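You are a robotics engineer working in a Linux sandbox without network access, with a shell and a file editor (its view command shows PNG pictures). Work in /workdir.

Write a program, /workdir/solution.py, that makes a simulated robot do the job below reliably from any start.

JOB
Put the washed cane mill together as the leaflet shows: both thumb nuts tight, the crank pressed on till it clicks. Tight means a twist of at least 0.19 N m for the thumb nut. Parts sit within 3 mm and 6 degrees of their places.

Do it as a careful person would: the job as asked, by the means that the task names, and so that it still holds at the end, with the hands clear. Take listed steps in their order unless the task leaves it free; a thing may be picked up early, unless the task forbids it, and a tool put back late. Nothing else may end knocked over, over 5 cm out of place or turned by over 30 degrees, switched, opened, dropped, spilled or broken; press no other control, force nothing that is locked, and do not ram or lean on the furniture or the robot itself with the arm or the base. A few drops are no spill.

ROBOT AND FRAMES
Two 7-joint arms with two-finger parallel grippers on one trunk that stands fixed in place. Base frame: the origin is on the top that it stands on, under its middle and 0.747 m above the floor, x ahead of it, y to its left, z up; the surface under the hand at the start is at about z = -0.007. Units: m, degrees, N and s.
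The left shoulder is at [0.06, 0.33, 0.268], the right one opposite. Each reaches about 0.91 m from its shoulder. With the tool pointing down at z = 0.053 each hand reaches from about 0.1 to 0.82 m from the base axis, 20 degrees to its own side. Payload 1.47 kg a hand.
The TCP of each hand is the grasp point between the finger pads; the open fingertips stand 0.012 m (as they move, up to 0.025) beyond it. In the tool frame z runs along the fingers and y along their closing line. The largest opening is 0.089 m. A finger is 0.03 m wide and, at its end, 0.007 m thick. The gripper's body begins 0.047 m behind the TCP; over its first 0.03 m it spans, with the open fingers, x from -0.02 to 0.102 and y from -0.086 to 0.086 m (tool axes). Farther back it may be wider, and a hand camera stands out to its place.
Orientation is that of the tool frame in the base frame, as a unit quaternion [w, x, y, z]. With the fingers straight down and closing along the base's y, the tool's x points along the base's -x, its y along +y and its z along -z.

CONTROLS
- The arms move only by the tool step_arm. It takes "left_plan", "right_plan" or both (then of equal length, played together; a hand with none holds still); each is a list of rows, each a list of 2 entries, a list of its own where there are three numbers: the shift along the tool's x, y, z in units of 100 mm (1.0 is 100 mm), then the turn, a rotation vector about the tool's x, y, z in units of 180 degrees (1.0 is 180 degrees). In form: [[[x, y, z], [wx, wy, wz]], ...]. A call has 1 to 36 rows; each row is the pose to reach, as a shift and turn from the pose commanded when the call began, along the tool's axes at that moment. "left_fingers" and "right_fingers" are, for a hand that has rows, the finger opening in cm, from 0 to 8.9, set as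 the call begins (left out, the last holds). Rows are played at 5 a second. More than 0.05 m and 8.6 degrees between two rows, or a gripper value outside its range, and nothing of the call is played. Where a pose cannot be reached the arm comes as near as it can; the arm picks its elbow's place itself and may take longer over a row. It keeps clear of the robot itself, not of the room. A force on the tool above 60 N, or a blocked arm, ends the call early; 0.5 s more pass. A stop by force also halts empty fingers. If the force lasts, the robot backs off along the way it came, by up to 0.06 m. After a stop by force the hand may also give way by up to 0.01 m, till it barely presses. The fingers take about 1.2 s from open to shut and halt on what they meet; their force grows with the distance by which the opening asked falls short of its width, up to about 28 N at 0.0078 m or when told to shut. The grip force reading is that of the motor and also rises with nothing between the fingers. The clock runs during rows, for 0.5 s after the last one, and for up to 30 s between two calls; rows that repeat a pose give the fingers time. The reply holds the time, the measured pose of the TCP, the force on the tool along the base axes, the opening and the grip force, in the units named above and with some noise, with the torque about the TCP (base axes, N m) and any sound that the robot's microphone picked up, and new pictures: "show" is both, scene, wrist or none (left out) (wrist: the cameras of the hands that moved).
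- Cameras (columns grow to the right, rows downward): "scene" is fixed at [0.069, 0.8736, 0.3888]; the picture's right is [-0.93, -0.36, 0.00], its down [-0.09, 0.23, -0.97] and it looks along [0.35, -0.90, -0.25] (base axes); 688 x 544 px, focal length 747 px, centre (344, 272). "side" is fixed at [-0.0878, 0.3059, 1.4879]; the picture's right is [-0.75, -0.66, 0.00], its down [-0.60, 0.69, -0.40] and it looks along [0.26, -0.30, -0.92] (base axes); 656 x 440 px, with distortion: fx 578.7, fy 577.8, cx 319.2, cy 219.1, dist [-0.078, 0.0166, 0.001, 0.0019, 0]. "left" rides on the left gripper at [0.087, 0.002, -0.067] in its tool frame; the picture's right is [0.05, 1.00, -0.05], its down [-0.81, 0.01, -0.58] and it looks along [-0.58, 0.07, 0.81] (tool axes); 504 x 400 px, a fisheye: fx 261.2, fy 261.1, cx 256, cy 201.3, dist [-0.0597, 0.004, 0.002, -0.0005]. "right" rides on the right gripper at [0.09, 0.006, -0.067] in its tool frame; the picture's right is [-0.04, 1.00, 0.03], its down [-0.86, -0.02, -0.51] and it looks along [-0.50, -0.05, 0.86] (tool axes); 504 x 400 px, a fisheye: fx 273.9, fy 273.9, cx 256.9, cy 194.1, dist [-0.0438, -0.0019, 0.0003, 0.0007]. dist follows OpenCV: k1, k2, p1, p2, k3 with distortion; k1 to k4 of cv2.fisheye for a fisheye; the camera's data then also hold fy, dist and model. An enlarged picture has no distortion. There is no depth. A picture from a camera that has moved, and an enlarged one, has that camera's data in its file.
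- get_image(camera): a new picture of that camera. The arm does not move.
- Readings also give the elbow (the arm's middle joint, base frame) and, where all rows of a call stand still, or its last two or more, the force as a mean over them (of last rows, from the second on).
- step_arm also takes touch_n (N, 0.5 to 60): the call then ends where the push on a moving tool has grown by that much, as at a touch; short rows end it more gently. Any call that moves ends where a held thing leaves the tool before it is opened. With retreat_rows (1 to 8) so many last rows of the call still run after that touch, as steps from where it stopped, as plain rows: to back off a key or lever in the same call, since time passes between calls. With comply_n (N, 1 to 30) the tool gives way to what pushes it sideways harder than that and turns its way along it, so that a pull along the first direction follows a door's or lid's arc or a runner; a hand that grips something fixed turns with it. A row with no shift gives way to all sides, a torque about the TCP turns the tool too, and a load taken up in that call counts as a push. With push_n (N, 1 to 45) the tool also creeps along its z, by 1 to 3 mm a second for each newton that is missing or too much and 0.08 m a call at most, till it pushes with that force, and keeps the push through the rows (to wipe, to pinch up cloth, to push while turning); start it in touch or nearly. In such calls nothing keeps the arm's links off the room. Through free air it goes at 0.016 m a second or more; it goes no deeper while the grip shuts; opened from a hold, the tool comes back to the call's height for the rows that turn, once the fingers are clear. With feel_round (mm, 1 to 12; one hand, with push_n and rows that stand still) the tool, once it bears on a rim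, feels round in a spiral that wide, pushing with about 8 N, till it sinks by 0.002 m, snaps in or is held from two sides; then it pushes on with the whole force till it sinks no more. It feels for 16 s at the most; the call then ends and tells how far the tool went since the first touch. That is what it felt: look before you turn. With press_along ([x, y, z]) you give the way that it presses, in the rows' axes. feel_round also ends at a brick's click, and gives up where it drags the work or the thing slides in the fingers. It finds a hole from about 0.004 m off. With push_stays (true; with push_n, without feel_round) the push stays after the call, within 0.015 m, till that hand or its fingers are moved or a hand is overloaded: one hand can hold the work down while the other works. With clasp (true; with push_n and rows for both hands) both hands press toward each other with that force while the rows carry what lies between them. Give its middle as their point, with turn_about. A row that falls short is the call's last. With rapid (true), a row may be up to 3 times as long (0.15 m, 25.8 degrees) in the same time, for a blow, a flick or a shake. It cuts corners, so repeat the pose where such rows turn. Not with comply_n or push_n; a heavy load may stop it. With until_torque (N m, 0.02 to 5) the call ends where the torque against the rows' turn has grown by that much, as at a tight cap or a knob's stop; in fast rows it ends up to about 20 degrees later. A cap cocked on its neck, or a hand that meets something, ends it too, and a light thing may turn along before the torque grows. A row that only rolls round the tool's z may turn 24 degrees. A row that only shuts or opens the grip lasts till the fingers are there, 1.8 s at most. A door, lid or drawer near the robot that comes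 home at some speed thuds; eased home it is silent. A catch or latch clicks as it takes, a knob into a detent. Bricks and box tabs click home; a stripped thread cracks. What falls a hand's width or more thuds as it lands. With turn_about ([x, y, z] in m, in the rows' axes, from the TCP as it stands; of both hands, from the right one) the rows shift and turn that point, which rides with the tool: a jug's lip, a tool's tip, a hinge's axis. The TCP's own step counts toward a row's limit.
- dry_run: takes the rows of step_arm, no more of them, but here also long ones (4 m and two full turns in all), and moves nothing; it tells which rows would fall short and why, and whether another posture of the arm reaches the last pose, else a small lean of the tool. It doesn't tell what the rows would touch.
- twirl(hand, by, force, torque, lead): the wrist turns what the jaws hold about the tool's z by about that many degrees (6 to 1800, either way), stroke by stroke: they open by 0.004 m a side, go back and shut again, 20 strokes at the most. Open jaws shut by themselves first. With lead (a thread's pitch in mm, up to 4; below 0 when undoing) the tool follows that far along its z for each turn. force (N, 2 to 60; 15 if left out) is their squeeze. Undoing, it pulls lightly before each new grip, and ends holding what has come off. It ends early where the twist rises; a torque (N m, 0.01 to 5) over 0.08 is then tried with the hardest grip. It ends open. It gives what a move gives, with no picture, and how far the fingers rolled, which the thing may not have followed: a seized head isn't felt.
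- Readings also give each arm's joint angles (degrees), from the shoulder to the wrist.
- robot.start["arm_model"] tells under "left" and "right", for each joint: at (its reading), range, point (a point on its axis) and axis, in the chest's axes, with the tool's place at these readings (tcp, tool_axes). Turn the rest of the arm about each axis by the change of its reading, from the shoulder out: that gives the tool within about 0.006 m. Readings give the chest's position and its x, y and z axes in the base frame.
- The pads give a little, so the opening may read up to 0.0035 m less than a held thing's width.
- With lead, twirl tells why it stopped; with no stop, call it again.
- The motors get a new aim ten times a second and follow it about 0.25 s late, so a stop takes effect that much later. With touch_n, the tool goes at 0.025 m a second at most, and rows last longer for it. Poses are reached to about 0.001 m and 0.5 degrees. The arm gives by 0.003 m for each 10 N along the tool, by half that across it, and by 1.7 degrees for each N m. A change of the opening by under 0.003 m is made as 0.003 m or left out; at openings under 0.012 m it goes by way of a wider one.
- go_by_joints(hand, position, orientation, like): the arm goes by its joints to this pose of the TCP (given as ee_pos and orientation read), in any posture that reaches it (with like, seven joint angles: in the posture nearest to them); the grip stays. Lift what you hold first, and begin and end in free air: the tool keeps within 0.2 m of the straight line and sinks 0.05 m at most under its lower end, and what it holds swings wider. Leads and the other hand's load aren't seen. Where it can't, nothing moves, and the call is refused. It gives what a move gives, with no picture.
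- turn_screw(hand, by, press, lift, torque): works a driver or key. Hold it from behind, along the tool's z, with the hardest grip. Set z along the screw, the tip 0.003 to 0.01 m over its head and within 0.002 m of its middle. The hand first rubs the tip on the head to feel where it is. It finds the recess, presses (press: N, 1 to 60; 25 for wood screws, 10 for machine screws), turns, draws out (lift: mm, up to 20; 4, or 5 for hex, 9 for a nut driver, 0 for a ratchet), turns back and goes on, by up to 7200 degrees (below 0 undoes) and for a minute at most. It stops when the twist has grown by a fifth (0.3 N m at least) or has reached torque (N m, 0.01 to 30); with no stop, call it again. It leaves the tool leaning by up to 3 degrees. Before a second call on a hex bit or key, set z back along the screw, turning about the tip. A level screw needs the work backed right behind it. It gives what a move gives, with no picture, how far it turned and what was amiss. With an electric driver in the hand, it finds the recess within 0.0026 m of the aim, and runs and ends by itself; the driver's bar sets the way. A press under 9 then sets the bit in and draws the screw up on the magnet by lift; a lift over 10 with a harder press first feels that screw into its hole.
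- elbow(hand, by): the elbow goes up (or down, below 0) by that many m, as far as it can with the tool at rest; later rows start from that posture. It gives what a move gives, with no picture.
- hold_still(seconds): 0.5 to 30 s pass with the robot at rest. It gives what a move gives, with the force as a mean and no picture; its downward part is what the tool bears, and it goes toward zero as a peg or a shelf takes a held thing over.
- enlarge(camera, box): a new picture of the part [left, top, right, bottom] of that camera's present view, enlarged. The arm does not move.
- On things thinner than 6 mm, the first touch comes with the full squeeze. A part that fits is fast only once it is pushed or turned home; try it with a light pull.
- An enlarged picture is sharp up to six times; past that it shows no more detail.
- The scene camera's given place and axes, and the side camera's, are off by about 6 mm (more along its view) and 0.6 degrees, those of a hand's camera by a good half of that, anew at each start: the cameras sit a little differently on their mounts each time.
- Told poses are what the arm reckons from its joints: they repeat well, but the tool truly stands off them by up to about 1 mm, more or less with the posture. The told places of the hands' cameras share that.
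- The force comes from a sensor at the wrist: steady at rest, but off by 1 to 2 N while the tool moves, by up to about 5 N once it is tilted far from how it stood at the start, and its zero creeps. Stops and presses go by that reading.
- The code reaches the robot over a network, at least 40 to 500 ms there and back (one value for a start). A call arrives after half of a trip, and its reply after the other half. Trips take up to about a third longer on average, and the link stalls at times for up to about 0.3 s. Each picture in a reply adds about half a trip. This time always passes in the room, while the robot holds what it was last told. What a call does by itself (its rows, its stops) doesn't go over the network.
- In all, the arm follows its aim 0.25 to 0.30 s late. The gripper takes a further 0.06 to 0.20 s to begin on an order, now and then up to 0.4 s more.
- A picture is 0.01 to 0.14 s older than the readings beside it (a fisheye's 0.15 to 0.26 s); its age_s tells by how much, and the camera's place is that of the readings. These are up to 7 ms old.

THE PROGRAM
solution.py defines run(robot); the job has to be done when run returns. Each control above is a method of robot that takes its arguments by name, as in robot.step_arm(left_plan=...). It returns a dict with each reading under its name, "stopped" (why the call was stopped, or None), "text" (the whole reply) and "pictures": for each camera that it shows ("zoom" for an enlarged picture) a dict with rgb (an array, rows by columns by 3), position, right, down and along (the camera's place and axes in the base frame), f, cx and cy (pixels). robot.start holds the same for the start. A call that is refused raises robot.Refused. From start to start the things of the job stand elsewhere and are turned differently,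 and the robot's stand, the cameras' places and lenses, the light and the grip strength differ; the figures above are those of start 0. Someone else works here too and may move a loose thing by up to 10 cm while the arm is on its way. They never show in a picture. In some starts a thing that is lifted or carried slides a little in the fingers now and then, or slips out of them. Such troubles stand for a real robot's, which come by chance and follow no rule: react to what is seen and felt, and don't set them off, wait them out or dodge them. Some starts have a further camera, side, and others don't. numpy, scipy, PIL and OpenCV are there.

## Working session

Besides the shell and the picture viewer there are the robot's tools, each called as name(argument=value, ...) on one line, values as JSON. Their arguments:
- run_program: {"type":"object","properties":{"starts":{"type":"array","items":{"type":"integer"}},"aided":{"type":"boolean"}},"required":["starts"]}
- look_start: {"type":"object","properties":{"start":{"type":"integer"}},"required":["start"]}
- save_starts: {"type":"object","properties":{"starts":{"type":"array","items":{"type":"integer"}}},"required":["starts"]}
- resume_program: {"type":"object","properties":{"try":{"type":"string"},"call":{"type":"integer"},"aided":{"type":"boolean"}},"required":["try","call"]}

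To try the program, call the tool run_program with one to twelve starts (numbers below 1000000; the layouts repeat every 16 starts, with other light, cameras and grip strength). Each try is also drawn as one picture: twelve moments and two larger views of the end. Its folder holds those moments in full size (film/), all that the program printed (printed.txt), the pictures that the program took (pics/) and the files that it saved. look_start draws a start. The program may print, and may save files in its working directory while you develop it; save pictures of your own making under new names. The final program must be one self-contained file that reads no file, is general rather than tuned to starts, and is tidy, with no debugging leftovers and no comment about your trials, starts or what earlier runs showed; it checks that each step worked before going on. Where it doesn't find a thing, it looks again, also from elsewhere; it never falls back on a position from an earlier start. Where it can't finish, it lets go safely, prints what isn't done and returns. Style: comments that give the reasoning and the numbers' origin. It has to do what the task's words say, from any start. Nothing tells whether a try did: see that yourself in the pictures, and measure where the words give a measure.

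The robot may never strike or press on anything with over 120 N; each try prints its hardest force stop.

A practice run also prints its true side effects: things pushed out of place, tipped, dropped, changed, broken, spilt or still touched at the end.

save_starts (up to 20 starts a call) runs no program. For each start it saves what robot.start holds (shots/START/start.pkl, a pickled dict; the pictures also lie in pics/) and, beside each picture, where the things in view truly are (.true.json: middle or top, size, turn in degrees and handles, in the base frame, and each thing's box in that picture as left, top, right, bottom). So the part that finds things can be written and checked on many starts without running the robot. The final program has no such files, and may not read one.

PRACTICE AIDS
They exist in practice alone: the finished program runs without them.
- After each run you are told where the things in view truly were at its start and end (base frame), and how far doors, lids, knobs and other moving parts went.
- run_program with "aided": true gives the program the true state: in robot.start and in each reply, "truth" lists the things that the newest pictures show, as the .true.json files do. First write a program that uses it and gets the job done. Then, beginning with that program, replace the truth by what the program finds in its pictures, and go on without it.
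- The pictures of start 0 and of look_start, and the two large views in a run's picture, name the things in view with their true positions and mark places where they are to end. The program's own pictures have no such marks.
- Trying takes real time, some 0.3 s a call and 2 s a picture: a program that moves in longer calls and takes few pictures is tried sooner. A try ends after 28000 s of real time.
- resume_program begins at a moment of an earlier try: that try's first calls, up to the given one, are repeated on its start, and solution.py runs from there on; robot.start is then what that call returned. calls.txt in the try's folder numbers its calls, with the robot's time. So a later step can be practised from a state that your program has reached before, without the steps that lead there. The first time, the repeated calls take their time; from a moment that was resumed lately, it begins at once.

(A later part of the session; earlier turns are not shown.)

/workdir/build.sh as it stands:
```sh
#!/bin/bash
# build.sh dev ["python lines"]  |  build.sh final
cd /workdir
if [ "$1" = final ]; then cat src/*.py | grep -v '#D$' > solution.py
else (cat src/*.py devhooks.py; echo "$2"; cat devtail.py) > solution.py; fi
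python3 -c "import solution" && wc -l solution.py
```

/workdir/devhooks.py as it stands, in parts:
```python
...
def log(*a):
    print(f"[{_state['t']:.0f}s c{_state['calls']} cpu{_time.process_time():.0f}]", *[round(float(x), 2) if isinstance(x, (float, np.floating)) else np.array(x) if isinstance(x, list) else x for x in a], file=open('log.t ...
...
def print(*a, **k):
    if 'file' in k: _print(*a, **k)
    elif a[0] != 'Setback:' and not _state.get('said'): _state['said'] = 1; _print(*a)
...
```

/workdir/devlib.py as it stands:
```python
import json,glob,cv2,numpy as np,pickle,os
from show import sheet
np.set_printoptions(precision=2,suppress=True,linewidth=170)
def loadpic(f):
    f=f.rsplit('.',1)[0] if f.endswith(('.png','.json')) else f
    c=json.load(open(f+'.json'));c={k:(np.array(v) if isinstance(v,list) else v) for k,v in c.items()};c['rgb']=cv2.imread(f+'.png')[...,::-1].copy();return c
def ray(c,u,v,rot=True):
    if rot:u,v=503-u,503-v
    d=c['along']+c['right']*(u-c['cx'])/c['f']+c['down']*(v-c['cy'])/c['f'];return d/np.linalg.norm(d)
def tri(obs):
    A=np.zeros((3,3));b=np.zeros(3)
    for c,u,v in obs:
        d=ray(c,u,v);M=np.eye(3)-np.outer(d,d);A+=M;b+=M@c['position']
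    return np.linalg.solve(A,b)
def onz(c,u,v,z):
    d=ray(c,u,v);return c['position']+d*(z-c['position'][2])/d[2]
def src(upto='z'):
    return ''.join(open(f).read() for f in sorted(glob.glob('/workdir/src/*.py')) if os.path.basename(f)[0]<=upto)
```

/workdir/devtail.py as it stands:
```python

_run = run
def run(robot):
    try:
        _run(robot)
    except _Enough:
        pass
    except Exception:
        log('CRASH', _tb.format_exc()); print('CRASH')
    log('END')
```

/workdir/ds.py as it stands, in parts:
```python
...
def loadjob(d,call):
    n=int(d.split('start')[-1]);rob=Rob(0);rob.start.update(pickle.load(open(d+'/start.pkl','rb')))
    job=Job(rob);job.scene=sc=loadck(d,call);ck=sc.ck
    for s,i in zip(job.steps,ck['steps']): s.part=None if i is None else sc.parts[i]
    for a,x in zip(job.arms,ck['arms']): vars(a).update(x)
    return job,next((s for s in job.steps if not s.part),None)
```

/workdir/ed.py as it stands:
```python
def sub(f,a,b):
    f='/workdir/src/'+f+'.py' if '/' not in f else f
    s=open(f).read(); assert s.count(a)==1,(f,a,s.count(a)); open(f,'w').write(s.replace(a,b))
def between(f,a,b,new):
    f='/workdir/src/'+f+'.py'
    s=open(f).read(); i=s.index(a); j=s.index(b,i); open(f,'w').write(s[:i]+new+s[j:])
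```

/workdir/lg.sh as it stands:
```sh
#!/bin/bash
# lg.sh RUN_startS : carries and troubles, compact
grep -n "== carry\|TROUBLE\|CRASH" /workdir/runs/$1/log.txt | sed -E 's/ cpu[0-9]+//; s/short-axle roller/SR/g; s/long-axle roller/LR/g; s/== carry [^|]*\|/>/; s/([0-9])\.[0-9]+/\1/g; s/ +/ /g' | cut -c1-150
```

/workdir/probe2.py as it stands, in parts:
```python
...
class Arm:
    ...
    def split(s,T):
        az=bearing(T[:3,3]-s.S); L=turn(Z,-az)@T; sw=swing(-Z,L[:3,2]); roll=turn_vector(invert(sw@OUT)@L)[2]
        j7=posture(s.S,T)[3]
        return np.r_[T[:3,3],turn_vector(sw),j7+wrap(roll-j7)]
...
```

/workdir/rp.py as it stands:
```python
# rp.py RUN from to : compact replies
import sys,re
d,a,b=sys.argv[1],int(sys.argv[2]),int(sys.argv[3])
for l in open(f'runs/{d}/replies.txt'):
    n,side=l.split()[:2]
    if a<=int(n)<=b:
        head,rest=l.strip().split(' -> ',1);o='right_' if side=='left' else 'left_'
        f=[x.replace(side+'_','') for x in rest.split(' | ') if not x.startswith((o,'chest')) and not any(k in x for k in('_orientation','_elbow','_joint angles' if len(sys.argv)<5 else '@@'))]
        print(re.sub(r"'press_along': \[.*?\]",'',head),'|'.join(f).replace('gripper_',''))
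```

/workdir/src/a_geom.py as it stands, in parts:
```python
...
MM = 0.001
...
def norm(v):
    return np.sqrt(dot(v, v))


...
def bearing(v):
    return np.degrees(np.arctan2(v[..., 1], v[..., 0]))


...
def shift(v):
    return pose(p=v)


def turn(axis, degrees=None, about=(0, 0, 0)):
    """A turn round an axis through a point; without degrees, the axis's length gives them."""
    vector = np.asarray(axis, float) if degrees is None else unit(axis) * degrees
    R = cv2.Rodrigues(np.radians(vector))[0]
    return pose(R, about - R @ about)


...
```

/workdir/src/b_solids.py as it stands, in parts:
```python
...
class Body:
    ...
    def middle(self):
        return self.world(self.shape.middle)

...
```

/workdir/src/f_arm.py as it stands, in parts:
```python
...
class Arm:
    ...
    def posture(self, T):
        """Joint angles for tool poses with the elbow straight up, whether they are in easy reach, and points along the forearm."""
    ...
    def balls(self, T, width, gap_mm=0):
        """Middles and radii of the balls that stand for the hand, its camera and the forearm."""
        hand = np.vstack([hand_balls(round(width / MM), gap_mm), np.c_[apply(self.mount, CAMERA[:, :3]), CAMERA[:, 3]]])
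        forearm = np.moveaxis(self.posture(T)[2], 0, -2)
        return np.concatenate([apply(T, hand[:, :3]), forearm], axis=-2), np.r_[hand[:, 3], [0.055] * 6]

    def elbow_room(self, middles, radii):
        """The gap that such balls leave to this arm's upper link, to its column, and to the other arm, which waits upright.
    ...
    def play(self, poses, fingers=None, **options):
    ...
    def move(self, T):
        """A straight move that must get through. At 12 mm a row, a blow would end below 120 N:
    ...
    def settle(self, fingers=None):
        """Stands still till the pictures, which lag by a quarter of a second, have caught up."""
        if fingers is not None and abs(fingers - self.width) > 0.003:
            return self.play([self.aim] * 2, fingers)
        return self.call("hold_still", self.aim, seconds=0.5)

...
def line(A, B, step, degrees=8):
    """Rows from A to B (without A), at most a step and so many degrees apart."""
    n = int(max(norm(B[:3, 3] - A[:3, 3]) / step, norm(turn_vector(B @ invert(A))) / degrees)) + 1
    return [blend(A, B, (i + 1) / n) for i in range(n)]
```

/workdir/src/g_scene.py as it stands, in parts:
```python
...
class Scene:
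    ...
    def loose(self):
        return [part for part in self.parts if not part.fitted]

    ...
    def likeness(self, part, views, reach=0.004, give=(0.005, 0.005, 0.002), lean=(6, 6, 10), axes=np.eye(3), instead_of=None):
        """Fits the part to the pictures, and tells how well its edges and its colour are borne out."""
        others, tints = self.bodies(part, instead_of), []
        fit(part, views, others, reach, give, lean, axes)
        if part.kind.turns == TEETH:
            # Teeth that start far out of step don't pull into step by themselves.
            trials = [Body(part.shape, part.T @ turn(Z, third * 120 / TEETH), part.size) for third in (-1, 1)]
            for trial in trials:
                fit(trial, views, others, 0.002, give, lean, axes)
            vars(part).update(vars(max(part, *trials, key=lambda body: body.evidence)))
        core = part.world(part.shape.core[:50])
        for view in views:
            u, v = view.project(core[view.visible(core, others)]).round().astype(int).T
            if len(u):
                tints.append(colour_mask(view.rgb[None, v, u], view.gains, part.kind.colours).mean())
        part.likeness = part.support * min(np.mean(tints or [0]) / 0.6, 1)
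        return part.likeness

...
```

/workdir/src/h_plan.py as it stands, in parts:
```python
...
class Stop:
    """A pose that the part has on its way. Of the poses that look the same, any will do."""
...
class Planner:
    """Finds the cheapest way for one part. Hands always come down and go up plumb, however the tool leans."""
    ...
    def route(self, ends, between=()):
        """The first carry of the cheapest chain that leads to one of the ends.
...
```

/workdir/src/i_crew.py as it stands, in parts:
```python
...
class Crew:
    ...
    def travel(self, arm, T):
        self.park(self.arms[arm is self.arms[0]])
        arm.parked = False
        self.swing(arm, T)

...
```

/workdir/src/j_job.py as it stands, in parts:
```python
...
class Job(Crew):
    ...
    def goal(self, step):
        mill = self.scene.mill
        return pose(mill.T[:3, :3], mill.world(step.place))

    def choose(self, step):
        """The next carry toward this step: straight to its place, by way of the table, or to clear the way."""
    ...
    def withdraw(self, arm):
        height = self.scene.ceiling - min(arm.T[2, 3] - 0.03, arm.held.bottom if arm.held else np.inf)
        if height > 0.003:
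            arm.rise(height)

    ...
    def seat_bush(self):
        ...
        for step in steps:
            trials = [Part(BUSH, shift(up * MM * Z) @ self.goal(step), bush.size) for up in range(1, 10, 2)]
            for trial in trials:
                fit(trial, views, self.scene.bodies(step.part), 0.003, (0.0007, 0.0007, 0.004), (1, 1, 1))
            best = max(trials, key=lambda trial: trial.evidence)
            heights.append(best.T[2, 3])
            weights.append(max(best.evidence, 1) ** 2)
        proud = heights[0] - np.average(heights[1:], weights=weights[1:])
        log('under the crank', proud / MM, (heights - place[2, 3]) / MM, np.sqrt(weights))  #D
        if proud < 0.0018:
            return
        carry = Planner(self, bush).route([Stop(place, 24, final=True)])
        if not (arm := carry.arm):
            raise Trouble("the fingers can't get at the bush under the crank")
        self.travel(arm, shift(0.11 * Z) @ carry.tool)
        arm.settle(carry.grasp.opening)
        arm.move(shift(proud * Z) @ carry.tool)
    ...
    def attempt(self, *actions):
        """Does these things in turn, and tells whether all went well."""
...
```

View /workdir/v/a.png

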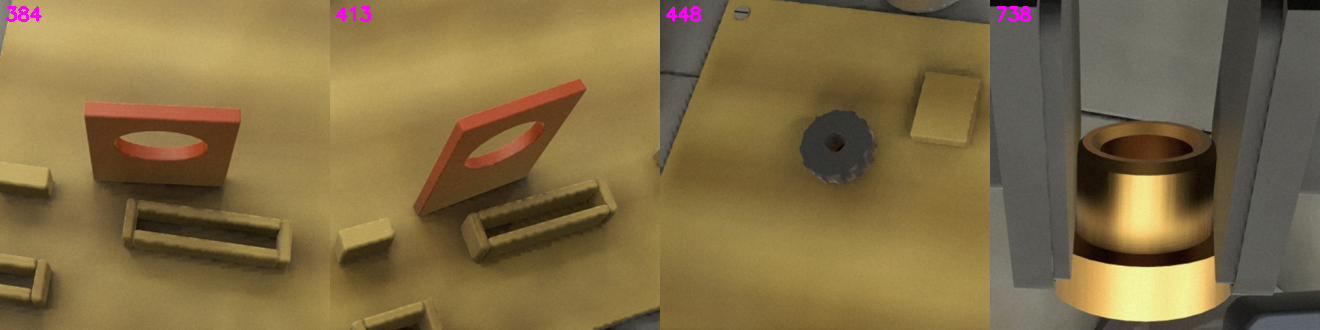

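```bash
cd /workdir && export OPENBLAS_NUM_THREADS=1 && cat > e1.py <<'E'
from ed import *
sub('g_scene','''        part.likeness = part.support * min(np.mean(tints or [0]) / 0.6, 1)
''','''        # A glossy face may mirror its ground's colour, so a great many matching edges count even without the part's own.
        least = 0.7 * (part.support > 0.8 and part.seen > 100)
        part.likeness = part.support * np.clip(np.mean(tints or [0]) / 0.6, least, 1)
''')
E
python3 e1.py
cat > mini.py <<'E'
_press_on = Job.press_on
def _dpress(self, arm, place):
    grasp, crank = arm.grasp, arm.held
    _press_on(self, arm, place)
    if int(_os.getcwd().split('start')[-1]) not in (9, 33, 34): return
    step = self.steps[11]
    for lift in (0.009, 0.006, 0.009):
        step.part.T = self.goal(step)
        c = Planner(self, step.part).route([Stop(self.goal(step), 24, final=True)])
        log('== lift', lift, c.cost)
        a = c.arm
        self.travel(a, shift(0.11 * Z) @ c.tool); a.settle(c.grasp.opening); a.move(c.tool); a.settle(0)
        a.play(line(a.aim, shift(lift * Z) @ a.aim, 0.001), touch_n=8)
        way = -np.sign(bearing(-a.T[:3, 0] @ place[:3, :3]))
        a.play(line(a.aim, turn(Z, 25 * way, place[:3, 3]) @ a.aim, 0.001, 4))
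        log('lifted', (a.T - c.tool)[:3, 3] / MM, a.force)
        a.settle(c.grasp.opening); self.withdraw(a)
        checks = self.clear_hands, functools.partial(self.set_crank, arm, crank, place, grasp), self.seat_bush
        log('result', any(self.attempt(*checks) for _ in range(7)))
Job.press_on = _dpress
E
./build.sh dev "$(cat mini.py)"
```

```text
2256 solution.py
```

run_program(starts=[9,33,34,28,35,37,39,40], aided=true)

```text
start 9: the program ran to its end; ended at 2588 s after 1243 calls; force stops 0; side effects: none; picture: runs/039_start9/film.png
truly, at the start (base frame, m): short-axle roller middle [0.274, 0.461, 0.032], turned 82.0 degrees; long-axle roller middle [0.514, 0.17, 0.068], turned 180.0 degrees; short-axle roller middle [0.296, 0.278, 0.056], turned -93.0 degrees; flanged bush middle [0.203, 0.192, 0.009], turned 8.0 degrees; flanged bush middle [0.115, 0.448, 0.009], turned -73.0 degrees; flanged bush middle [0.218, 0.129, 0.009], turned -96.0 degrees; flanged bush middle [0.231, 0.538, 0.009], turned 170.0 degrees; flanged bush middle [0.366, 0.614, 0.009], turned 173.0 degrees; flanged bush middle [0.194, 0.259, 0.009], turned -7.0 degrees; mill top plate middle [0.251, -0.187, 0.02], turned -93.0 degrees; feed plate middle [0.39, -0.238, 0.04], turned -77.0 degrees; juice chute middle [0.453, -0.25, 0.011], turned -45.0 degrees; tasting cup middle [0.342, -0.426, 0.015], turned 84.0 degrees; juice strainer middle [0.34, -0.138, 0.014], turned 45.0 degrees; thumb nut middle [0.466, -0.392, 0.007], turned -70.0 degrees; thumb nut middle [0.423, 0.001, 0.007], turned -143.0 degrees
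truly, at the end (base frame, m): short-axle roller middle [0.329, 0.062, 0.096], turned 61.0 degrees; long-axle roller middle [0.33, 0.116, 0.108], turned 179.0 degrees; short-axle roller middle [0.332, 0.171, 0.096], turned -95.0 degrees; flanged bush middle [0.33, 0.116, 0.14], turned 133.0 degrees; flanged bush middle [0.33, 0.062, 0.14], turned -165.0 degrees; flanged bush middle [0.331, 0.116, 0.045], turned -47.0 degrees; flanged bush middle [0.33, 0.062, 0.045], turned 65.0 degrees; flanged bush middle [0.332, 0.171, 0.045], turned 132.0 degrees; flanged bush middle [0.332, 0.171, 0.14], turned 19.0 degrees; mill top plate middle [0.331, 0.116, 0.136], turned -91.0 degrees; feed plate middle [0.288, 0.144, 0.069], turned 89.0 degrees; juice chute middle [0.263, 0.061, 0.043], turned -91.0 degrees; tasting cup middle [0.227, 0.062, 0.019], turned -112.0 degrees; juice strainer middle [0.227, 0.062, 0.033], turned 165.0 degrees; thumb nut middle [0.328, 0.01, 0.15], turned -91.0 degrees; thumb nut middle [0.334, 0.223, 0.15], turned 108.0 degrees

start 33: the program ran to its end; ended at 971 s after 610 calls; force stops 0; side effects: cm bush3 is still touched; picture: runs/039_start33/film.png
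truly, at the start (base frame, m): short-axle roller middle [0.089, 0.13, 0.053], turned 12.0 degrees; long-axle roller middle [0.219, 0.014, 0.075], turned -109.0 degrees; short-axle roller middle [0.289, 0.553, 0.053], turned -75.0 degrees; flanged bush middle [0.191, 0.316, 0.006], turned 132.0 degrees; flanged bush middle [0.547, 0.375, 0.006], turned 175.0 degrees; flanged bush middle [0.42, 0.178, 0.006], turned -106.0 degrees; flanged bush middle [0.244, 0.308, 0.006], turned -1.0 degrees; flanged bush middle [0.547, 0.487, 0.006], turned -101.0 degrees; flanged bush middle [0.513, 0.005, 0.006], turned -169.0 degrees; mill top plate middle [0.236, -0.216, 0.017], turned -100.0 degrees; feed plate middle [0.368, -0.256, 0.037], turned -91.0 degrees; juice chute middle [0.319, -0.145, 0.011], turned -81.0 degrees; tasting cup middle [0.105, -0.15, 0.012], turned -45.0 degrees; juice strainer middle [0.434, -0.3, 0.01], turned 173.0 degrees; thumb nut middle [0.229, 0.18, 0.004], turned 131.0 degrees; thumb nut middle [0.3, -0.39, 0.004], turned 163.0 degrees
truly, at the end (base frame, m): short-axle roller middle [0.335, 0.032, 0.092], turned -2.0 degrees; long-axle roller middle [0.34, 0.086, 0.104], turned -74.0 degrees; short-axle roller middle [0.345, 0.139, 0.092], turned -157.0 degrees; flanged bush middle [0.191, 0.316, 0.006], turned 132.0 degrees; flanged bush middle [0.34, 0.086, 0.042], turned 139.0 degrees; flanged bush middle [0.334, 0.033, 0.042], turned -124.0 degrees; flanged bush middle [0.244, 0.308, 0.191], turned -1.0 degrees; flanged bush middle [0.501, 0.432, 0.006], turned -134.0 degrees; flanged bush middle [0.345, 0.139, 0.042], turned -142.0 degrees; mill top plate middle [0.339, 0.085, 0.132], turned -96.0 degrees; feed plate middle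 [0.299, 0.116, 0.065], turned 84.0 degrees; juice chute middle [0.268, 0.036, 0.04], turned -96.0 degrees; tasting cup middle [0.234, 0.039, 0.016], turned 16.0 degrees; juice strainer middle [0.234, 0.04, 0.03], turned -92.0 degrees; thumb nut middle [0.229, 0.18, 0.004], turned 131.0 degrees; thumb nut middle [0.3, -0.39, 0.004], turned 163.0 degrees
Not done: hands clear

start 34: the simulator could not run this start; take another

start 28: the program ran to its end; ended at 1895 s after 890 calls; force stops 0; side effects: none; picture: runs/039_start28/film.png
truly, at the start (base frame, m): short-axle roller middle [0.274, 0.269, 0.032], turned -100.0 degrees; long-axle roller middle [0.195, 0.05, 0.068], turned 108.0 degrees; short-axle roller middle [0.539, 0.294, 0.056], turned -80.0 degrees; flanged bush middle [0.327, 0.2, 0.014], turned -4.0 degrees; flanged bush middle [0.422, 0.46, 0.009], turned 41.0 degrees; flanged bush middle [0.16, -0.114, 0.009], turned -158.0 degrees; flanged bush middle [0.224, 0.437, 0.009], turned -54.0 degrees; flanged bush middle [0.293, 0.147, 0.009], turned 36.0 degrees; flanged bush middle [0.517, 0.035, 0.009], turned -44.0 degrees; mill top plate middle [0.262, -0.306, 0.02], turned -91.0 degrees; feed plate middle [0.382, -0.356, 0.04], turned -88.0 degrees; juice chute middle [0.458, -0.299, 0.01], turned -51.0 degrees; tasting cup middle [0.144, -0.216, 0.014], turned 97.0 degrees; juice strainer middle [0.423, -0.535, 0.008], turned -65.0 degrees; thumb nut middle [0.391, -0.259, 0.012], turned 142.0 degrees; thumb nut middle [0.496, -0.182, 0.007], turned 53.0 degrees
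truly, at the end (base frame, m): short-axle roller middle [0.33, -0.058, 0.097], turned 34.0 degrees; long-axle roller middle [0.332, -0.004, 0.109], turned 131.0 degrees; short-axle roller middle [0.333, 0.052, 0.097], turned -121.0 degrees; flanged bush middle [0.332, -0.004, 0.142], turned -47.0 degrees; flanged bush middle [0.332, 0.053, 0.045], turned -34.0 degrees; flanged bush middle [0.331, -0.058, 0.045], turned -148.0 degrees; flanged bush middle [0.332, 0.053, 0.142], turned -144.0 degrees; flanged bush middle [0.33, -0.057, 0.142], turned 64.0 degrees; flanged bush middle [0.331, -0.003, 0.045], turned -46.0 degrees; mill top plate middle [0.331, -0.003, 0.138], turned -91.0 degrees; feed plate middle [0.287, 0.025, 0.069], turned 89.0 degrees; juice chute middle [0.262, -0.059, 0.043], turned -91.0 degrees; tasting cup middle [0.227, -0.058, 0.018], turned -118.0 degrees; juice strainer middle [0.227, -0.058, 0.033], turned 114.0 degrees; thumb nut middle [0.333, 0.106, 0.151], turned 82.0 degrees; thumb nut middle [0.329, -0.111, 0.151], turned -48.0 degrees

start 35: the program ran to its end; ended at 2338 s after 1104 calls; force stops 0; side effects: none; picture: runs/039_start35/film.png
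truly, at the start (base frame, m): short-axle roller middle [0.547, 0.215, 0.052], turned -10.0 degrees; long-axle roller middle [0.239, 0.037, 0.067], turned 90.0 degrees; short-axle roller middle [0.447, 0.437, 0.052], turned -29.0 degrees; flanged bush middle [0.164, 0.49, 0.005], turned -30.0 degrees; flanged bush middle [0.525, 0.328, 0.005], turned -123.0 degrees; flanged bush middle [0.266, 0.11, 0.005], turned 33.0 degrees; flanged bush middle [0.359, 0.564, 0.005], turned 12.0 degrees; flanged bush middle [0.24, 0.221, 0.005], turned -148.0 degrees; flanged bush middle [0.169, 0.411, 0.005], turned 164.0 degrees; mill top plate middle [0.286, -0.186, 0.016], turned -85.0 degrees; feed plate middle [0.421, -0.27, 0.036], turned -92.0 degrees; juice chute middle [0.449, 0.039, 0.005], turned -139.0 degrees; tasting cup middle [0.531, 0.111, 0.011], turned 140.0 degrees; juice strainer middle [0.356, -0.295, 0.01], turned -104.0 degrees; thumb nut middle [0.108, -0.148, 0.003], turned 172.0 degrees; thumb nut middle [0.484, -0.146, 0.003], turned -8.0 degrees
truly, at the end (base frame, m): short-axle roller middle [0.342, 0.152, 0.091], turned -41.0 degrees; long-axle roller middle [0.34, 0.097, 0.103], turned 126.0 degrees; short-axle roller middle [0.337, 0.044, 0.091], turned -92.0 degrees; flanged bush middle [0.337, 0.045, 0.041], turned -47.0 degrees; flanged bush middle [0.337, 0.044, 0.135], turned -152.0 degrees; flanged bush middle [0.339, 0.097, 0.135], turned 133.0 degrees; flanged bush middle [0.339, 0.097, 0.041], turned -49.0 degrees; flanged bush middle [0.341, 0.152, 0.041], turned -135.0 degrees; flanged bush middle [0.342, 0.152, 0.135], turned 116.0 degrees; mill top plate middle [0.339, 0.098, 0.132], turned -92.0 degrees; feed plate middle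 [0.297, 0.126, 0.064], turned 88.0 degrees; juice chute middle [0.271, 0.044, 0.039], turned -92.0 degrees; tasting cup middle [0.236, 0.045, 0.014], turned 100.0 degrees; juice strainer middle [0.237, 0.045, 0.029], turned 46.0 degrees; thumb nut middle [0.336, -0.008, 0.145], turned -24.0 degrees; thumb nut middle [0.344, 0.203, 0.145], turned 10.0 degrees

start 37: the program ran to its end; ended at 2854 s after 1132 calls; force stops 0; side effects: none; picture: runs/039_start37/film.png
truly, at the start (base frame, m): short-axle roller middle [0.487, -0.039, 0.049], turned 24.0 degrees; long-axle roller middle [0.111, 0.202, 0.062], turned 25.0 degrees; short-axle roller middle [0.461, 0.068, 0.049], turned 90.0 degrees; flanged bush middle [0.578, 0.008, 0.0], turned 73.0 degrees; flanged bush middle [0.35, 0.18, 0.006], turned -63.0 degrees; flanged bush middle [0.502, 0.294, 0.002], turned 53.0 degrees; flanged bush middle [0.535, 0.365, 0.0], turned -76.0 degrees; flanged bush middle [0.448, 0.368, 0.0], turned -162.0 degrees; flanged bush middle [0.185, 0.008, 0.0], turned 96.0 degrees; mill top plate middle [0.242, -0.338, 0.012], turned -96.0 degrees; feed plate middle [0.361, -0.427, 0.033], turned -100.0 degrees; juice chute middle [0.364, -0.609, 0.0], turned 154.0 degrees; tasting cup middle [0.108, -0.114, 0.006], turned 51.0 degrees; juice strainer middle [0.2, -0.536, 0.0], turned -62.0 degrees; thumb nut middle [0.046, -0.184, -0.002], turned 147.0 degrees; thumb nut middle [0.322, -0.379, 0.004], turned 153.0 degrees
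truly, at the end (base frame, m): short-axle roller middle [0.349, -0.003, 0.091], turned 46.0 degrees; long-axle roller middle [0.339, -0.06, 0.104], turned 50.0 degrees; short-axle roller middle [0.329, -0.115, 0.091], turned 97.0 degrees; flanged bush middle [0.349, -0.003, 0.038], turned 107.0 degrees; flanged bush middle [0.329, -0.115, 0.038], turned -137.0 degrees; flanged bush middle [0.349, -0.004, 0.137], turned -131.0 degrees; flanged bush middle [0.339, -0.06, 0.038], turned -72.0 degrees; flanged bush middle [0.339, -0.06, 0.137], turned 111.0 degrees; flanged bush middle [0.329, -0.115, 0.137], turned 144.0 degrees; mill top plate middle [0.338, -0.06, 0.133], turned -100.0 degrees; feed plate middle [0.298, -0.024, 0.063], turned 80.0 degrees; juice chute middle [0.26, -0.106, 0.036], turned -100.0 degrees; tasting cup middle [0.224, -0.1, 0.01], turned -124.0 degrees; juice strainer middle [0.224, -0.099, 0.026], turned -42.0 degrees; thumb nut middle [0.32, -0.169, 0.147], turned -109.0 degrees; thumb nut middle [0.357, 0.05, 0.147], turned 37.0 degrees

start 39: the program ran to its end; ended at 2023 s after 916 calls; force stops 0; side effects: none; picture: runs/039_start39/film.png
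truly, at the start (base frame, m): short-axle roller middle [0.427, 0.397, 0.054], turned 168.0 degrees; long-axle roller middle [0.196, 0.067, 0.065], turned 28.0 degrees; short-axle roller middle [0.081, 0.449, 0.054], turned 19.0 degrees; flanged bush middle [0.107, 0.202, 0.008], turned -47.0 degrees; flanged bush middle [0.483, 0.215, 0.008], turned -132.0 degrees; flanged bush middle [0.353, 0.094, 0.008], turned -144.0 degrees; flanged bush middle [0.5, 0.12, 0.008], turned 164.0 degrees; flanged bush middle [0.207, 0.14, 0.008], turned 4.0 degrees; flanged bush middle [0.289, 0.235, 0.013], turned 102.0 degrees; mill top plate middle [0.193, -0.287, 0.019], turned -99.0 degrees; feed plate middle [0.311, -0.358, 0.038], turned -97.0 degrees; juice chute middle [0.269, -0.31, 0.013], turned 69.0 degrees; tasting cup middle [0.315, -0.23, 0.019], turned 161.0 degrees; juice strainer middle [0.379, -0.38, 0.011], turned -150.0 degrees; thumb nut middle [0.174, -0.126, 0.006], turned 65.0 degrees; thumb nut middle [0.117, 0.021, 0.006], turned -19.0 degrees
truly, at the end (base frame, m): short-axle roller middle [0.288, 0.054, 0.093], turned 120.0 degrees; long-axle roller middle [0.282, 0.001, 0.104], turned 34.0 degrees; short-axle roller middle [0.277, -0.052, 0.093], turned -111.0 degrees; flanged bush middle [0.276, -0.051, 0.136], turned 11.0 degrees; flanged bush middle [0.282, 0.001, 0.043], turned -139.0 degrees; flanged bush middle [0.288, 0.054, 0.136], turned -165.0 degrees; flanged bush middle [0.288, 0.054, 0.043], turned 144.0 degrees; flanged bush middle [0.282, 0.0, 0.136], turned 10.0 degrees; flanged bush middle [0.277, -0.051, 0.043], turned 141.0 degrees; mill top plate middle [0.281, 0.001, 0.132], turned -96.0 degrees; feed plate middle [0.243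, 0.032, 0.066], turned 84.0 degrees; juice chute middle [0.211, -0.046, 0.041], turned -96.0 degrees; tasting cup middle [0.177, -0.042, 0.017], turned 78.0 degrees; juice strainer middle [0.177, -0.042, 0.031], turned 37.0 degrees; thumb nut middle [0.294, 0.105, 0.145], turned 161.0 degrees; thumb nut middle [0.271, -0.102, 0.145], turned 32.0 degrees

start 40: the program ran to its end; ended at 1635 s after 783 calls; force stops 0; side effects: none; picture: runs/039_start40/film.png
truly, at the start (base frame, m): short-axle roller middle [0.483, 0.014, 0.055], turned 46.0 degrees; long-axle roller middle [0.16, -0.072, 0.068], turned -90.0 degrees; short-axle roller middle [0.493, 0.315, 0.055], turned 85.0 degrees; flanged bush middle [0.279, 0.421, 0.007], turned -149.0 degrees; flanged bush middle [0.26, 0.115, 0.013], turned -95.0 degrees; flanged bush middle [0.527, -0.108, 0.007], turned -129.0 degrees; flanged bush middle [0.094, 0.115, 0.007], turned -69.0 degrees; flanged bush middle [0.235, -0.005, 0.007], turned -173.0 degrees; flanged bush middle [0.27, 0.338, 0.013], turned -136.0 degrees; mill top plate middle [0.282, -0.389, 0.019], turned -102.0 degrees; feed plate middle [0.414, -0.408, 0.039], turned -75.0 degrees; juice chute middle [0.502, -0.211, 0.007], turned 130.0 degrees; tasting cup middle [0.169, -0.352, 0.013], turned 49.0 degrees; juice strainer middle [0.365, -0.442, 0.012], turned -7.0 degrees; thumb nut middle [0.462, -0.105, 0.005], turned -41.0 degrees; thumb nut middle [0.419, -0.563, 0.005], turned 93.0 degrees
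truly, at the end (base frame, m): short-axle roller middle [0.343, -0.119, 0.096], turned 45.0 degrees; long-axle roller middle [0.341, -0.063, 0.109], turned -131.0 degrees; short-axle roller middle [0.338, -0.008, 0.096], turned 71.0 degrees; flanged bush middle [0.338, -0.007, 0.142], turned 152.0 degrees; flanged bush middle [0.338, -0.007, 0.044], turned 41.0 degrees; flanged bush middle [0.34, -0.063, 0.044], turned -133.0 degrees; flanged bush middle [0.341, -0.063, 0.142], turned -148.0 degrees; flanged bush middle [0.342, -0.118, 0.044], turned 152.0 degrees; flanged bush middle [0.343, -0.119, 0.142], turned 166.0 degrees; mill top plate middle [0.34, -0.062, 0.138], turned -88.0 degrees; feed plate middle [0.294, -0.037, 0.069], turned 92.0 degrees; juice chute middle [0.274, -0.124, 0.042], turned -88.0 degrees; tasting cup middle [0.238, -0.125, 0.017], turned -177.0 degrees; juice strainer middle [0.238, -0.125, 0.032], turned 71.0 degrees; thumb nut middle [0.336, 0.046, 0.152], turned -3.0 degrees; thumb nut middle [0.344, -0.172, 0.152], turned 179.0 degrees
```

```bash
cd /workdir; ./lg.sh 039_start33 | tail -22 | cut -c1-170; tail -12 runs/039_start33/log.txt | cut -c1-330; python3 rp.py 039_start33 604 610 x | cut -c1-420 | tail -4
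```

```text
293:[811s c510] > top plate [ 236 -215 16] right cost 5 w 39 lean 15 14 final
301:[841s c525] TROUBLE the top plate slipped out of the fingers
303:[860s c541] > top plate [ 190 -189 2] right cost 5 w 39 lean 15 14 final
327:[922s c575] > bush [245 308 6] right cost 8 w 26 lean 0 0 final
330:[932s c582] TROUBLE the arm fell short of its aim
331:[932s c582] > bush [245 308 6] right cost 8 w 26 lean 0 0 final
339:[959s c595] TROUBLE the arm fell short of its aim
341:[960s c596] TROUBLE the arm fell short of its aim
343:[960s c597] TROUBLE the arm fell short of its aim
345:[961s c598] TROUBLE the arm fell short of its aim
347:[962s c599] TROUBLE the arm fell short of its aim
349:[963s c600] TROUBLE the arm fell short of its aim
351:[964s c601] TROUBLE the arm fell short of its aim
353:[964s c602] TROUBLE the arm fell short of its aim
355:[965s c603] TROUBLE the arm fell short of its aim
357:[966s c604] TROUBLE the arm fell short of its aim
359:[967s c605] TROUBLE the arm fell short of its aim
361:[968s c606] TROUBLE the arm fell short of its aim
363:[968s c607] TROUBLE the arm fell short of its aim
365:[969s c608] TROUBLE the arm fell short of its aim
367:[970s c609] TROUBLE the arm fell short of its aim
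369:[971s c610] TROUBLE the arm fell short of its aim
[967s c605 cpu94] TROUBLE the arm fell short of its aim
[968s c606 cpu94] home [  0.     0.1  -40.36] [-0.  0.  0.]
[968s c606 cpu94] TROUBLE the arm fell short of its aim
[968s c607 cpu94] home [  0.    -0.1  -40.36] [-0.  0.  0.]
[968s c607 cpu94] TROUBLE the arm fell short of its aim
[969s c608 cpu94] home [  0.     0.1  -40.36] [-0.  0.  0.]
[969s c608 cpu94] TROUBLE the arm fell short of its aim
[970s c609 cpu94] home [  0.     0.   -40.36] [-0.  0.  0.]
[970s c609 cpu94] TROUBLE the arm fell short of its aim
[971s c610 cpu94] home [  0.    -0.1  -40.36] [-0.  0.  0.]
[971s c610 cpu94] TROUBLE the arm fell short of its aim
[971s c610 cpu94] END
607 right step_arm {} t: 968.2|ee_pos: [0.2468, 0.3033, 0.2202]|ft_force: [0.0, -0.2, -0.5]|torque: [0.02, -0.01, 0.01]|width: 0.0263|force: 27.3|joint angles: [71.4, 41.6, 4.1, 58.8, -3.0, 79.7, -44.7]|right hand out of reach, approached as far as the arm can: row 1 (row 1: the arm would meet the other arm; short by 0.01 m and 0.0 degrees)|right joints allow a turn about the tool's z of: [30.0, 0.0]
608 right step_arm {} t: 969.0|ee_pos: [0.2468, 0.3034, 0.2202]|ft_force: [-0.2, -0.2, -0.4]|torque: [0.02, -0.03, 0.02]|width: 0.0263|force: 27.6|joint angles: [71.4, 41.6, 4.1, 58.8, -3.0, 79.7, -44.7]|right hand out of reach, approached as far as the arm can: row 1 (row 1: the arm would meet the other arm; short by 0.01 m and 0.0 degrees)|right joints allow a turn about the tool's z of: [30.0, 0.0]
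609 right step_arm {} t: 969.8|ee_pos: [0.2468, 0.3034, 0.2202]|ft_force: [-0.1, -0.1, -0.1]|torque: [0.0, -0.03, 0.01]|width: 0.0263|force: 27.3|joint angles: [71.4, 41.6, 4.1, 58.8, -3.0, 79.7, -44.7]|right hand out of reach, approached as far as the arm can: row 1 (row 1: the arm would meet the other arm; short by 0.01 m and 0.0 degrees)|right joints allow a turn about the tool's z of: [30.0, 0.0]
610 right step_arm {} t: 970.6|ee_pos: [0.2468, 0.3033, 0.2202]|ft_force: [0.0, -0.3, -0.4]|torque: [0.03, 0.0, 0.01]|width: 0.0263|force: 28.0|joint angles: [71.4, 41.6, 4.1, 58.8, -3.0, 79.7, -44.7]|right hand out of reach, approached as far as the arm can: row 1 (row 1: the arm would meet the other arm; short by 0.01 m and 0.0 degrees)|right joints allow a turn about the tool's z of: [30.0, 0.0]
```

```bash
cd /workdir && for s in 9 28 35 37 39 40; do echo "--- $s"; grep "TROUBLE" runs/039_start$s/log.txt | sed -E 's/ cpu[0-9]+//; s/^\[[0-9]+s //; s/\] TROUBLE the//' | cut -c1-60 | tr '\n' ';'; echo; awk '/carry crank.*final/{f=1} f' runs/039_start$s/log.txt | grep "\] in \|press \|under the crank [-0-9]\|lifted\|result\|CRASH\|twist\|firm" | sed -E 's/^\[[^]]*\] //; s/ +/ /g; s/^(in [-0-9.]+).*/\1/; s/^press ([0-9]+) \[ ?[-0-9.]+ [-0-9.]+ ([-0-9.]+) ?\] ?(heard: [a-z]+)?.*/p\1:\2 \3/; s/under the crank/U/' | tr '\n' ';' | cut -c1-1100; echo; done
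```

```text
--- 9
c140 bush isn't where it was seen;c204 bush can't be put there as it is held;c377 bush can't be put there as it is held;c1066 bush under the crank stood proud;c1081 crank didn't point to the right post;c1136 crank didn't point to the right post;c1169 bush under the crank stood proud;c1184 crank didn't point to the right post;c1213 bush under the crank stood proud;c1229 crank didn't point to the right post;
in -7.25;p20:1.92 ;p32:1.22 heard: snap;U 0.2 [0.62 0.41 0.43] [134. 229. 157.];lifted [ 0.02 -0.21 9.37] [0.5 0. 0.1];U 8.77 [9.42 0.66 0.65] [ 97. 223. 165.];twist 26.3 9.17;twist 26.3 5.77;firm 0.07;U -0.05 [0.4 0.48 0.39] [135. 221. 175.];result True;lifted [-0.18 0.19 5.97] [ 0.1 -0.2 -0.3];U 0.08 [0.4 0.3 0.36] [131. 225. 163.];result True;lifted [-0.08 -0.11 8.97] [-0.1 0.1 -0.1];U 8.58 [9.19 0.57 0.69] [104. 225. 160.];twist 26.3 9.07;twist 25.5 8.17;firm 5.57;U 6.27 [6.83 0.51 0.65] [114. 225. 157.];twist 26.3 6.07;twist 25.5 5.27;twist 25.5 -0.33;firm -0.33;U -0.69 [-0.2 0.48 0.49] [128. 225. 161.];result True;

--- 28
c456 chute lies otherwise than it seemed;c537 thumb nut isn't where it was seen;c771 crank slipped out of the fingers;c867 crank didn't point to the right post;
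in -6.83;p20:0.15 heard: snap;U 0.26 [1. 0.68 0.82] [133. 209. 180.];

--- 35
c144 bush slipped out of the fingers;c201 bush lies otherwise than it seemed;c210 bush lies otherwise than it seemed;c823 thumb nut lies otherwise than it seemed;c829 thumb nut lies otherwise than it seemed;c837 thumb nut lies otherwise than it seemed;c871 thumb nut lies otherwise than it seemed;c880 thumb nut lies otherwise than it seemed;c890 thumb nut lies otherwise than it seemed;
in -7.7;p20:1.67 ;p32:1.77 ;p44:1.67 ;p53:0.57 heard: snap;U -0.17 [0.09 0.36 0.03] [117. 214. 145.];

--- 37
c424 strainer slipped out of the fingers;c470 chute lies otherwise than it seemed;c566 bush slipped out of the fingers;c598 bush slipped out of the fingers;c770 bush isn't where it was seen;c810 bush slipped out of the fingers;c995 thumb nut didn't run down its thread;
in -7.56;p20:1.31 ;p32:1.41 ;p44:0.41 heard: snap;U 0.06 [0.87 0.74 0.94] [122. 215. 150.];

--- 39
c264 long-axle roller slipped out of the fingers;c472 chute lies otherwise than it seemed;c758 crank slipped out of the fingers;c792 crank slipped out of the fingers;c847 crank slipped out of the fingers;
in -6.15;p20:1.67 ;p32:0.47 heard: snap;U 0.36 [1.03 0.66 0.7 ] [119. 206. 167.];

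--- 40
c170 bush isn't where it was seen;
in -6.85;p20:1.75 ;p32:1.65 ;p44:0.75 heard: snap;U -0.03 [0.52 0.47 0.72] [130. 206. 143.];
```

```bash
cd /workdir && export OPENBLAS_NUM_THREADS=1 && python3 rp.py 039_start33 576 596 x | sed -E 's/\|ft_force[^|]*//; s/\|torque[^|]*//; s/\|mean force[^|]*//; s/\|force: [^|]*//; s/\|[a-z]* joints allow[^|]*//; s/right hand out of reach, approached as far as the arm can//' | cut -c1-260; cat > t_tmp.py <<'E'
from ds import *
np.set_printoptions(precision=3,suppress=True)
job,step=loadjob('runs/039_start33',575); sc=job.scene
print([(p.kind.name,p.middle.round(3)) for p in sc.loose()])
c=job.choose(step); arm=c.arm
print(c.cost,arm.side)
for h in (0,.1,.2,.25):
    T=shift(h*Z)@c.tool
    m,r=arm.balls(T,c.grasp.width,3)
    other = norm(m[..., :2] - arm.shoulder[:2] * [1, -1]) - r
    i=(other-np.where(m[:,2]>.19,.13,.085)).argmin()
    print(h,arm.elbow_room(m,r),i,len(m),m[i],r[i],other[i], arm.posture(T)[0])
E
python3 t_tmp.py; grep -n "CAMERA =" -B3 -A3 src/*.py | cut -c1-220; grep -h "would meet the other" runs/03[5-9]*/replies.txt | wc -l; grep -l "would meet the other" runs/03[5-9]*/replies.txt
```

```text
576 right step_arm {'right_fingers': 3.227820758248682} t: 925.4|ee_pos: [0.3388, 0.0903, 0.2525]|width: 0.0325|joint angles: [56.7, 16.8, 3.5, 90.1, -7.6, 86.4, -22.8]
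577 right go_by_joints {} t: 928.9|ee_pos: [0.249, 0.3048, 0.261]|width: 0.0325|joint angles: [74.2, 43.8, -1.6, 48.4, 0.9, 87.7, 118.2]
578 right hold_still {'seconds': 0.5} t: 930.0|ee_pos: [0.2492, 0.3047, 0.261]|width: 0.0325|joint angles: [74.2, 43.8, -1.5, 48.4, 0.9, 87.7, 118.2]
582 right step_arm {'touch_n': 8} t: 931.5|ee_pos: [0.2493, 0.3047, 0.2506]|width: 0.0325|joint angles: [74.2, 43.0, -1.5, 51.4, 0.9, 85.5, 118.2]|: row 2 (row 2: the arm would meet the other arm; short by 0.013 m and 0.0 degrees)
583 right hold_still {'seconds': 0.5} t: 935.2|ee_pos: [0.2493, 0.3048, 0.2508]|width: 0.0325|joint angles: [74.2, 43.0, -1.5, 51.4, 0.9, 85.5, 118.2]
584 right go_by_joints {} t: 938.4|ee_pos: [0.2328, -0.0844, 0.3778]|width: 0.0325|joint angles: [53.1, -33.1, 1.1, 122.2, 0.7, 91.1, -0.9]
585 right go_by_joints {} t: 940.6|ee_pos: [0.2482, 0.3043, 0.2605]|width: 0.0325|joint angles: [71.7, 43.7, 3.6, 48.6, -2.3, 87.8, -45.3]
586 right hold_still {'seconds': 0.5} t: 941.7|ee_pos: [0.2485, 0.3039, 0.2606]|width: 0.0325|joint angles: [71.7, 43.6, 3.6, 48.7, -2.2, 87.7, -45.3]
590 right step_arm {'touch_n': 8} t: 951.0|ee_pos: [0.248, 0.3037, 0.0565]|width: 0.0325|joint angles: [71.8, 48.7, 2.4, 73.8, -1.9, 57.6, -45.3]
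592 right step_arm {'touch_n': 8} t: 952.2|ee_pos: [0.248, 0.3037, 0.0482]|width: 0.0325|joint angles: [71.8, 49.4, 2.4, 74.0, -2.0, 56.7, -45.2]
593 right step_arm {'touch_n': 6} t: 953.6|ee_pos: [0.2481, 0.3037, 0.035]|width: 0.0325|joint angles: [71.7, 50.6, 2.5, 74.2, -2.1, 55.3, -45.2]
594 right step_arm {'right_fingers': 0.0} t: 955.0|ee_pos: [0.2477, 0.3037, 0.035]|width: 0.0263|joint angles: [72.0, 50.5, 2.3, 74.3, -2.4, 55.3, -44.8]
595 right step_arm {} t: 958.8|ee_pos: [0.2466, 0.3034, 0.2194]|width: 0.0263|joint angles: [71.4, 41.6, 4.1, 58.9, -3.0, 79.6, -44.7]|: row 16 (row 16: the arm would meet the other arm; short by 0.006 m and 0.0 degrees)
596 right step_arm {} t: 959.6|ee_pos: [0.2468, 0.3033, 0.2202]|width: 0.0263|joint angles: [71.4, 41.6, 4.1, 58.8, -3.0, 79.7, -44.7]|: row 1 (row 1: the arm would meet the other arm; short by 0.009 m and 0.0 degrees)
[('crank', array([ 0.43 , -0.186,  0.009])), ('bush', array([0.245, 0.309, 0.006])), ('bush', array([0.192, 0.316, 0.006])), ('thumb nut', array([ 0.301, -0.39 ,  0.004])), ('thumb nut', array([0.23 , 0.181, 0.003])), ('bush', array([0.501, 0.432, 0.005]))]
8.093984906518848 right
0 0.008709435714567282 110 127 [0.249 0.305 0.282] 0.052000000000000005 0.1387094357145673 [ 73.412  50.734   0.     73.876   0.     55.39  118.699]
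0.1 0.006413448755159146 105 127 [0.212 0.332 0.228] 0.016 0.13641344875515915 [ 73.412  43.661   0.     69.209   0.     67.13  118.699]
0.2 0.006413448755159146 105 127 [0.212 0.332 0.328] 0.016 0.13641344875515915 [ 73.412  42.406   0.     54.942   0.     82.652 118.699]
0.25 0.006413448755159146 105 127 [0.212 0.332 0.378] 0.016 0.13641344875515915 [ 73.412  47.025   0.     38.722   0.     94.253 118.699]
src/f_arm.py-8-UPPER_SKEW, FORE_SKEW = 10.2, 12.75
src/f_arm.py-9-UPPER_LINK = Shape([rod(85, -80, 340)], step=20)
src/f_arm.py-10-# The camera's housing is a cube of 28 mm behind its lens: here as balls (x, y, z, radius).
src/f_arm.py:11:CAMERA = np.array(list(itertools.product((-7, 7), (-8, 8), (-23, -11), [10]))) * MM
src/f_arm.py-12-WIDEST = 0.089
src/f_arm.py-13-GIVE = 0.0003       # metres that the arm gives for each newton
src/f_arm.py-14-WARILY = 8          # newtons: four times what the sensor errs by on the move
32
runs/035_start27/replies.txt
runs/039_start33/replies.txt
```

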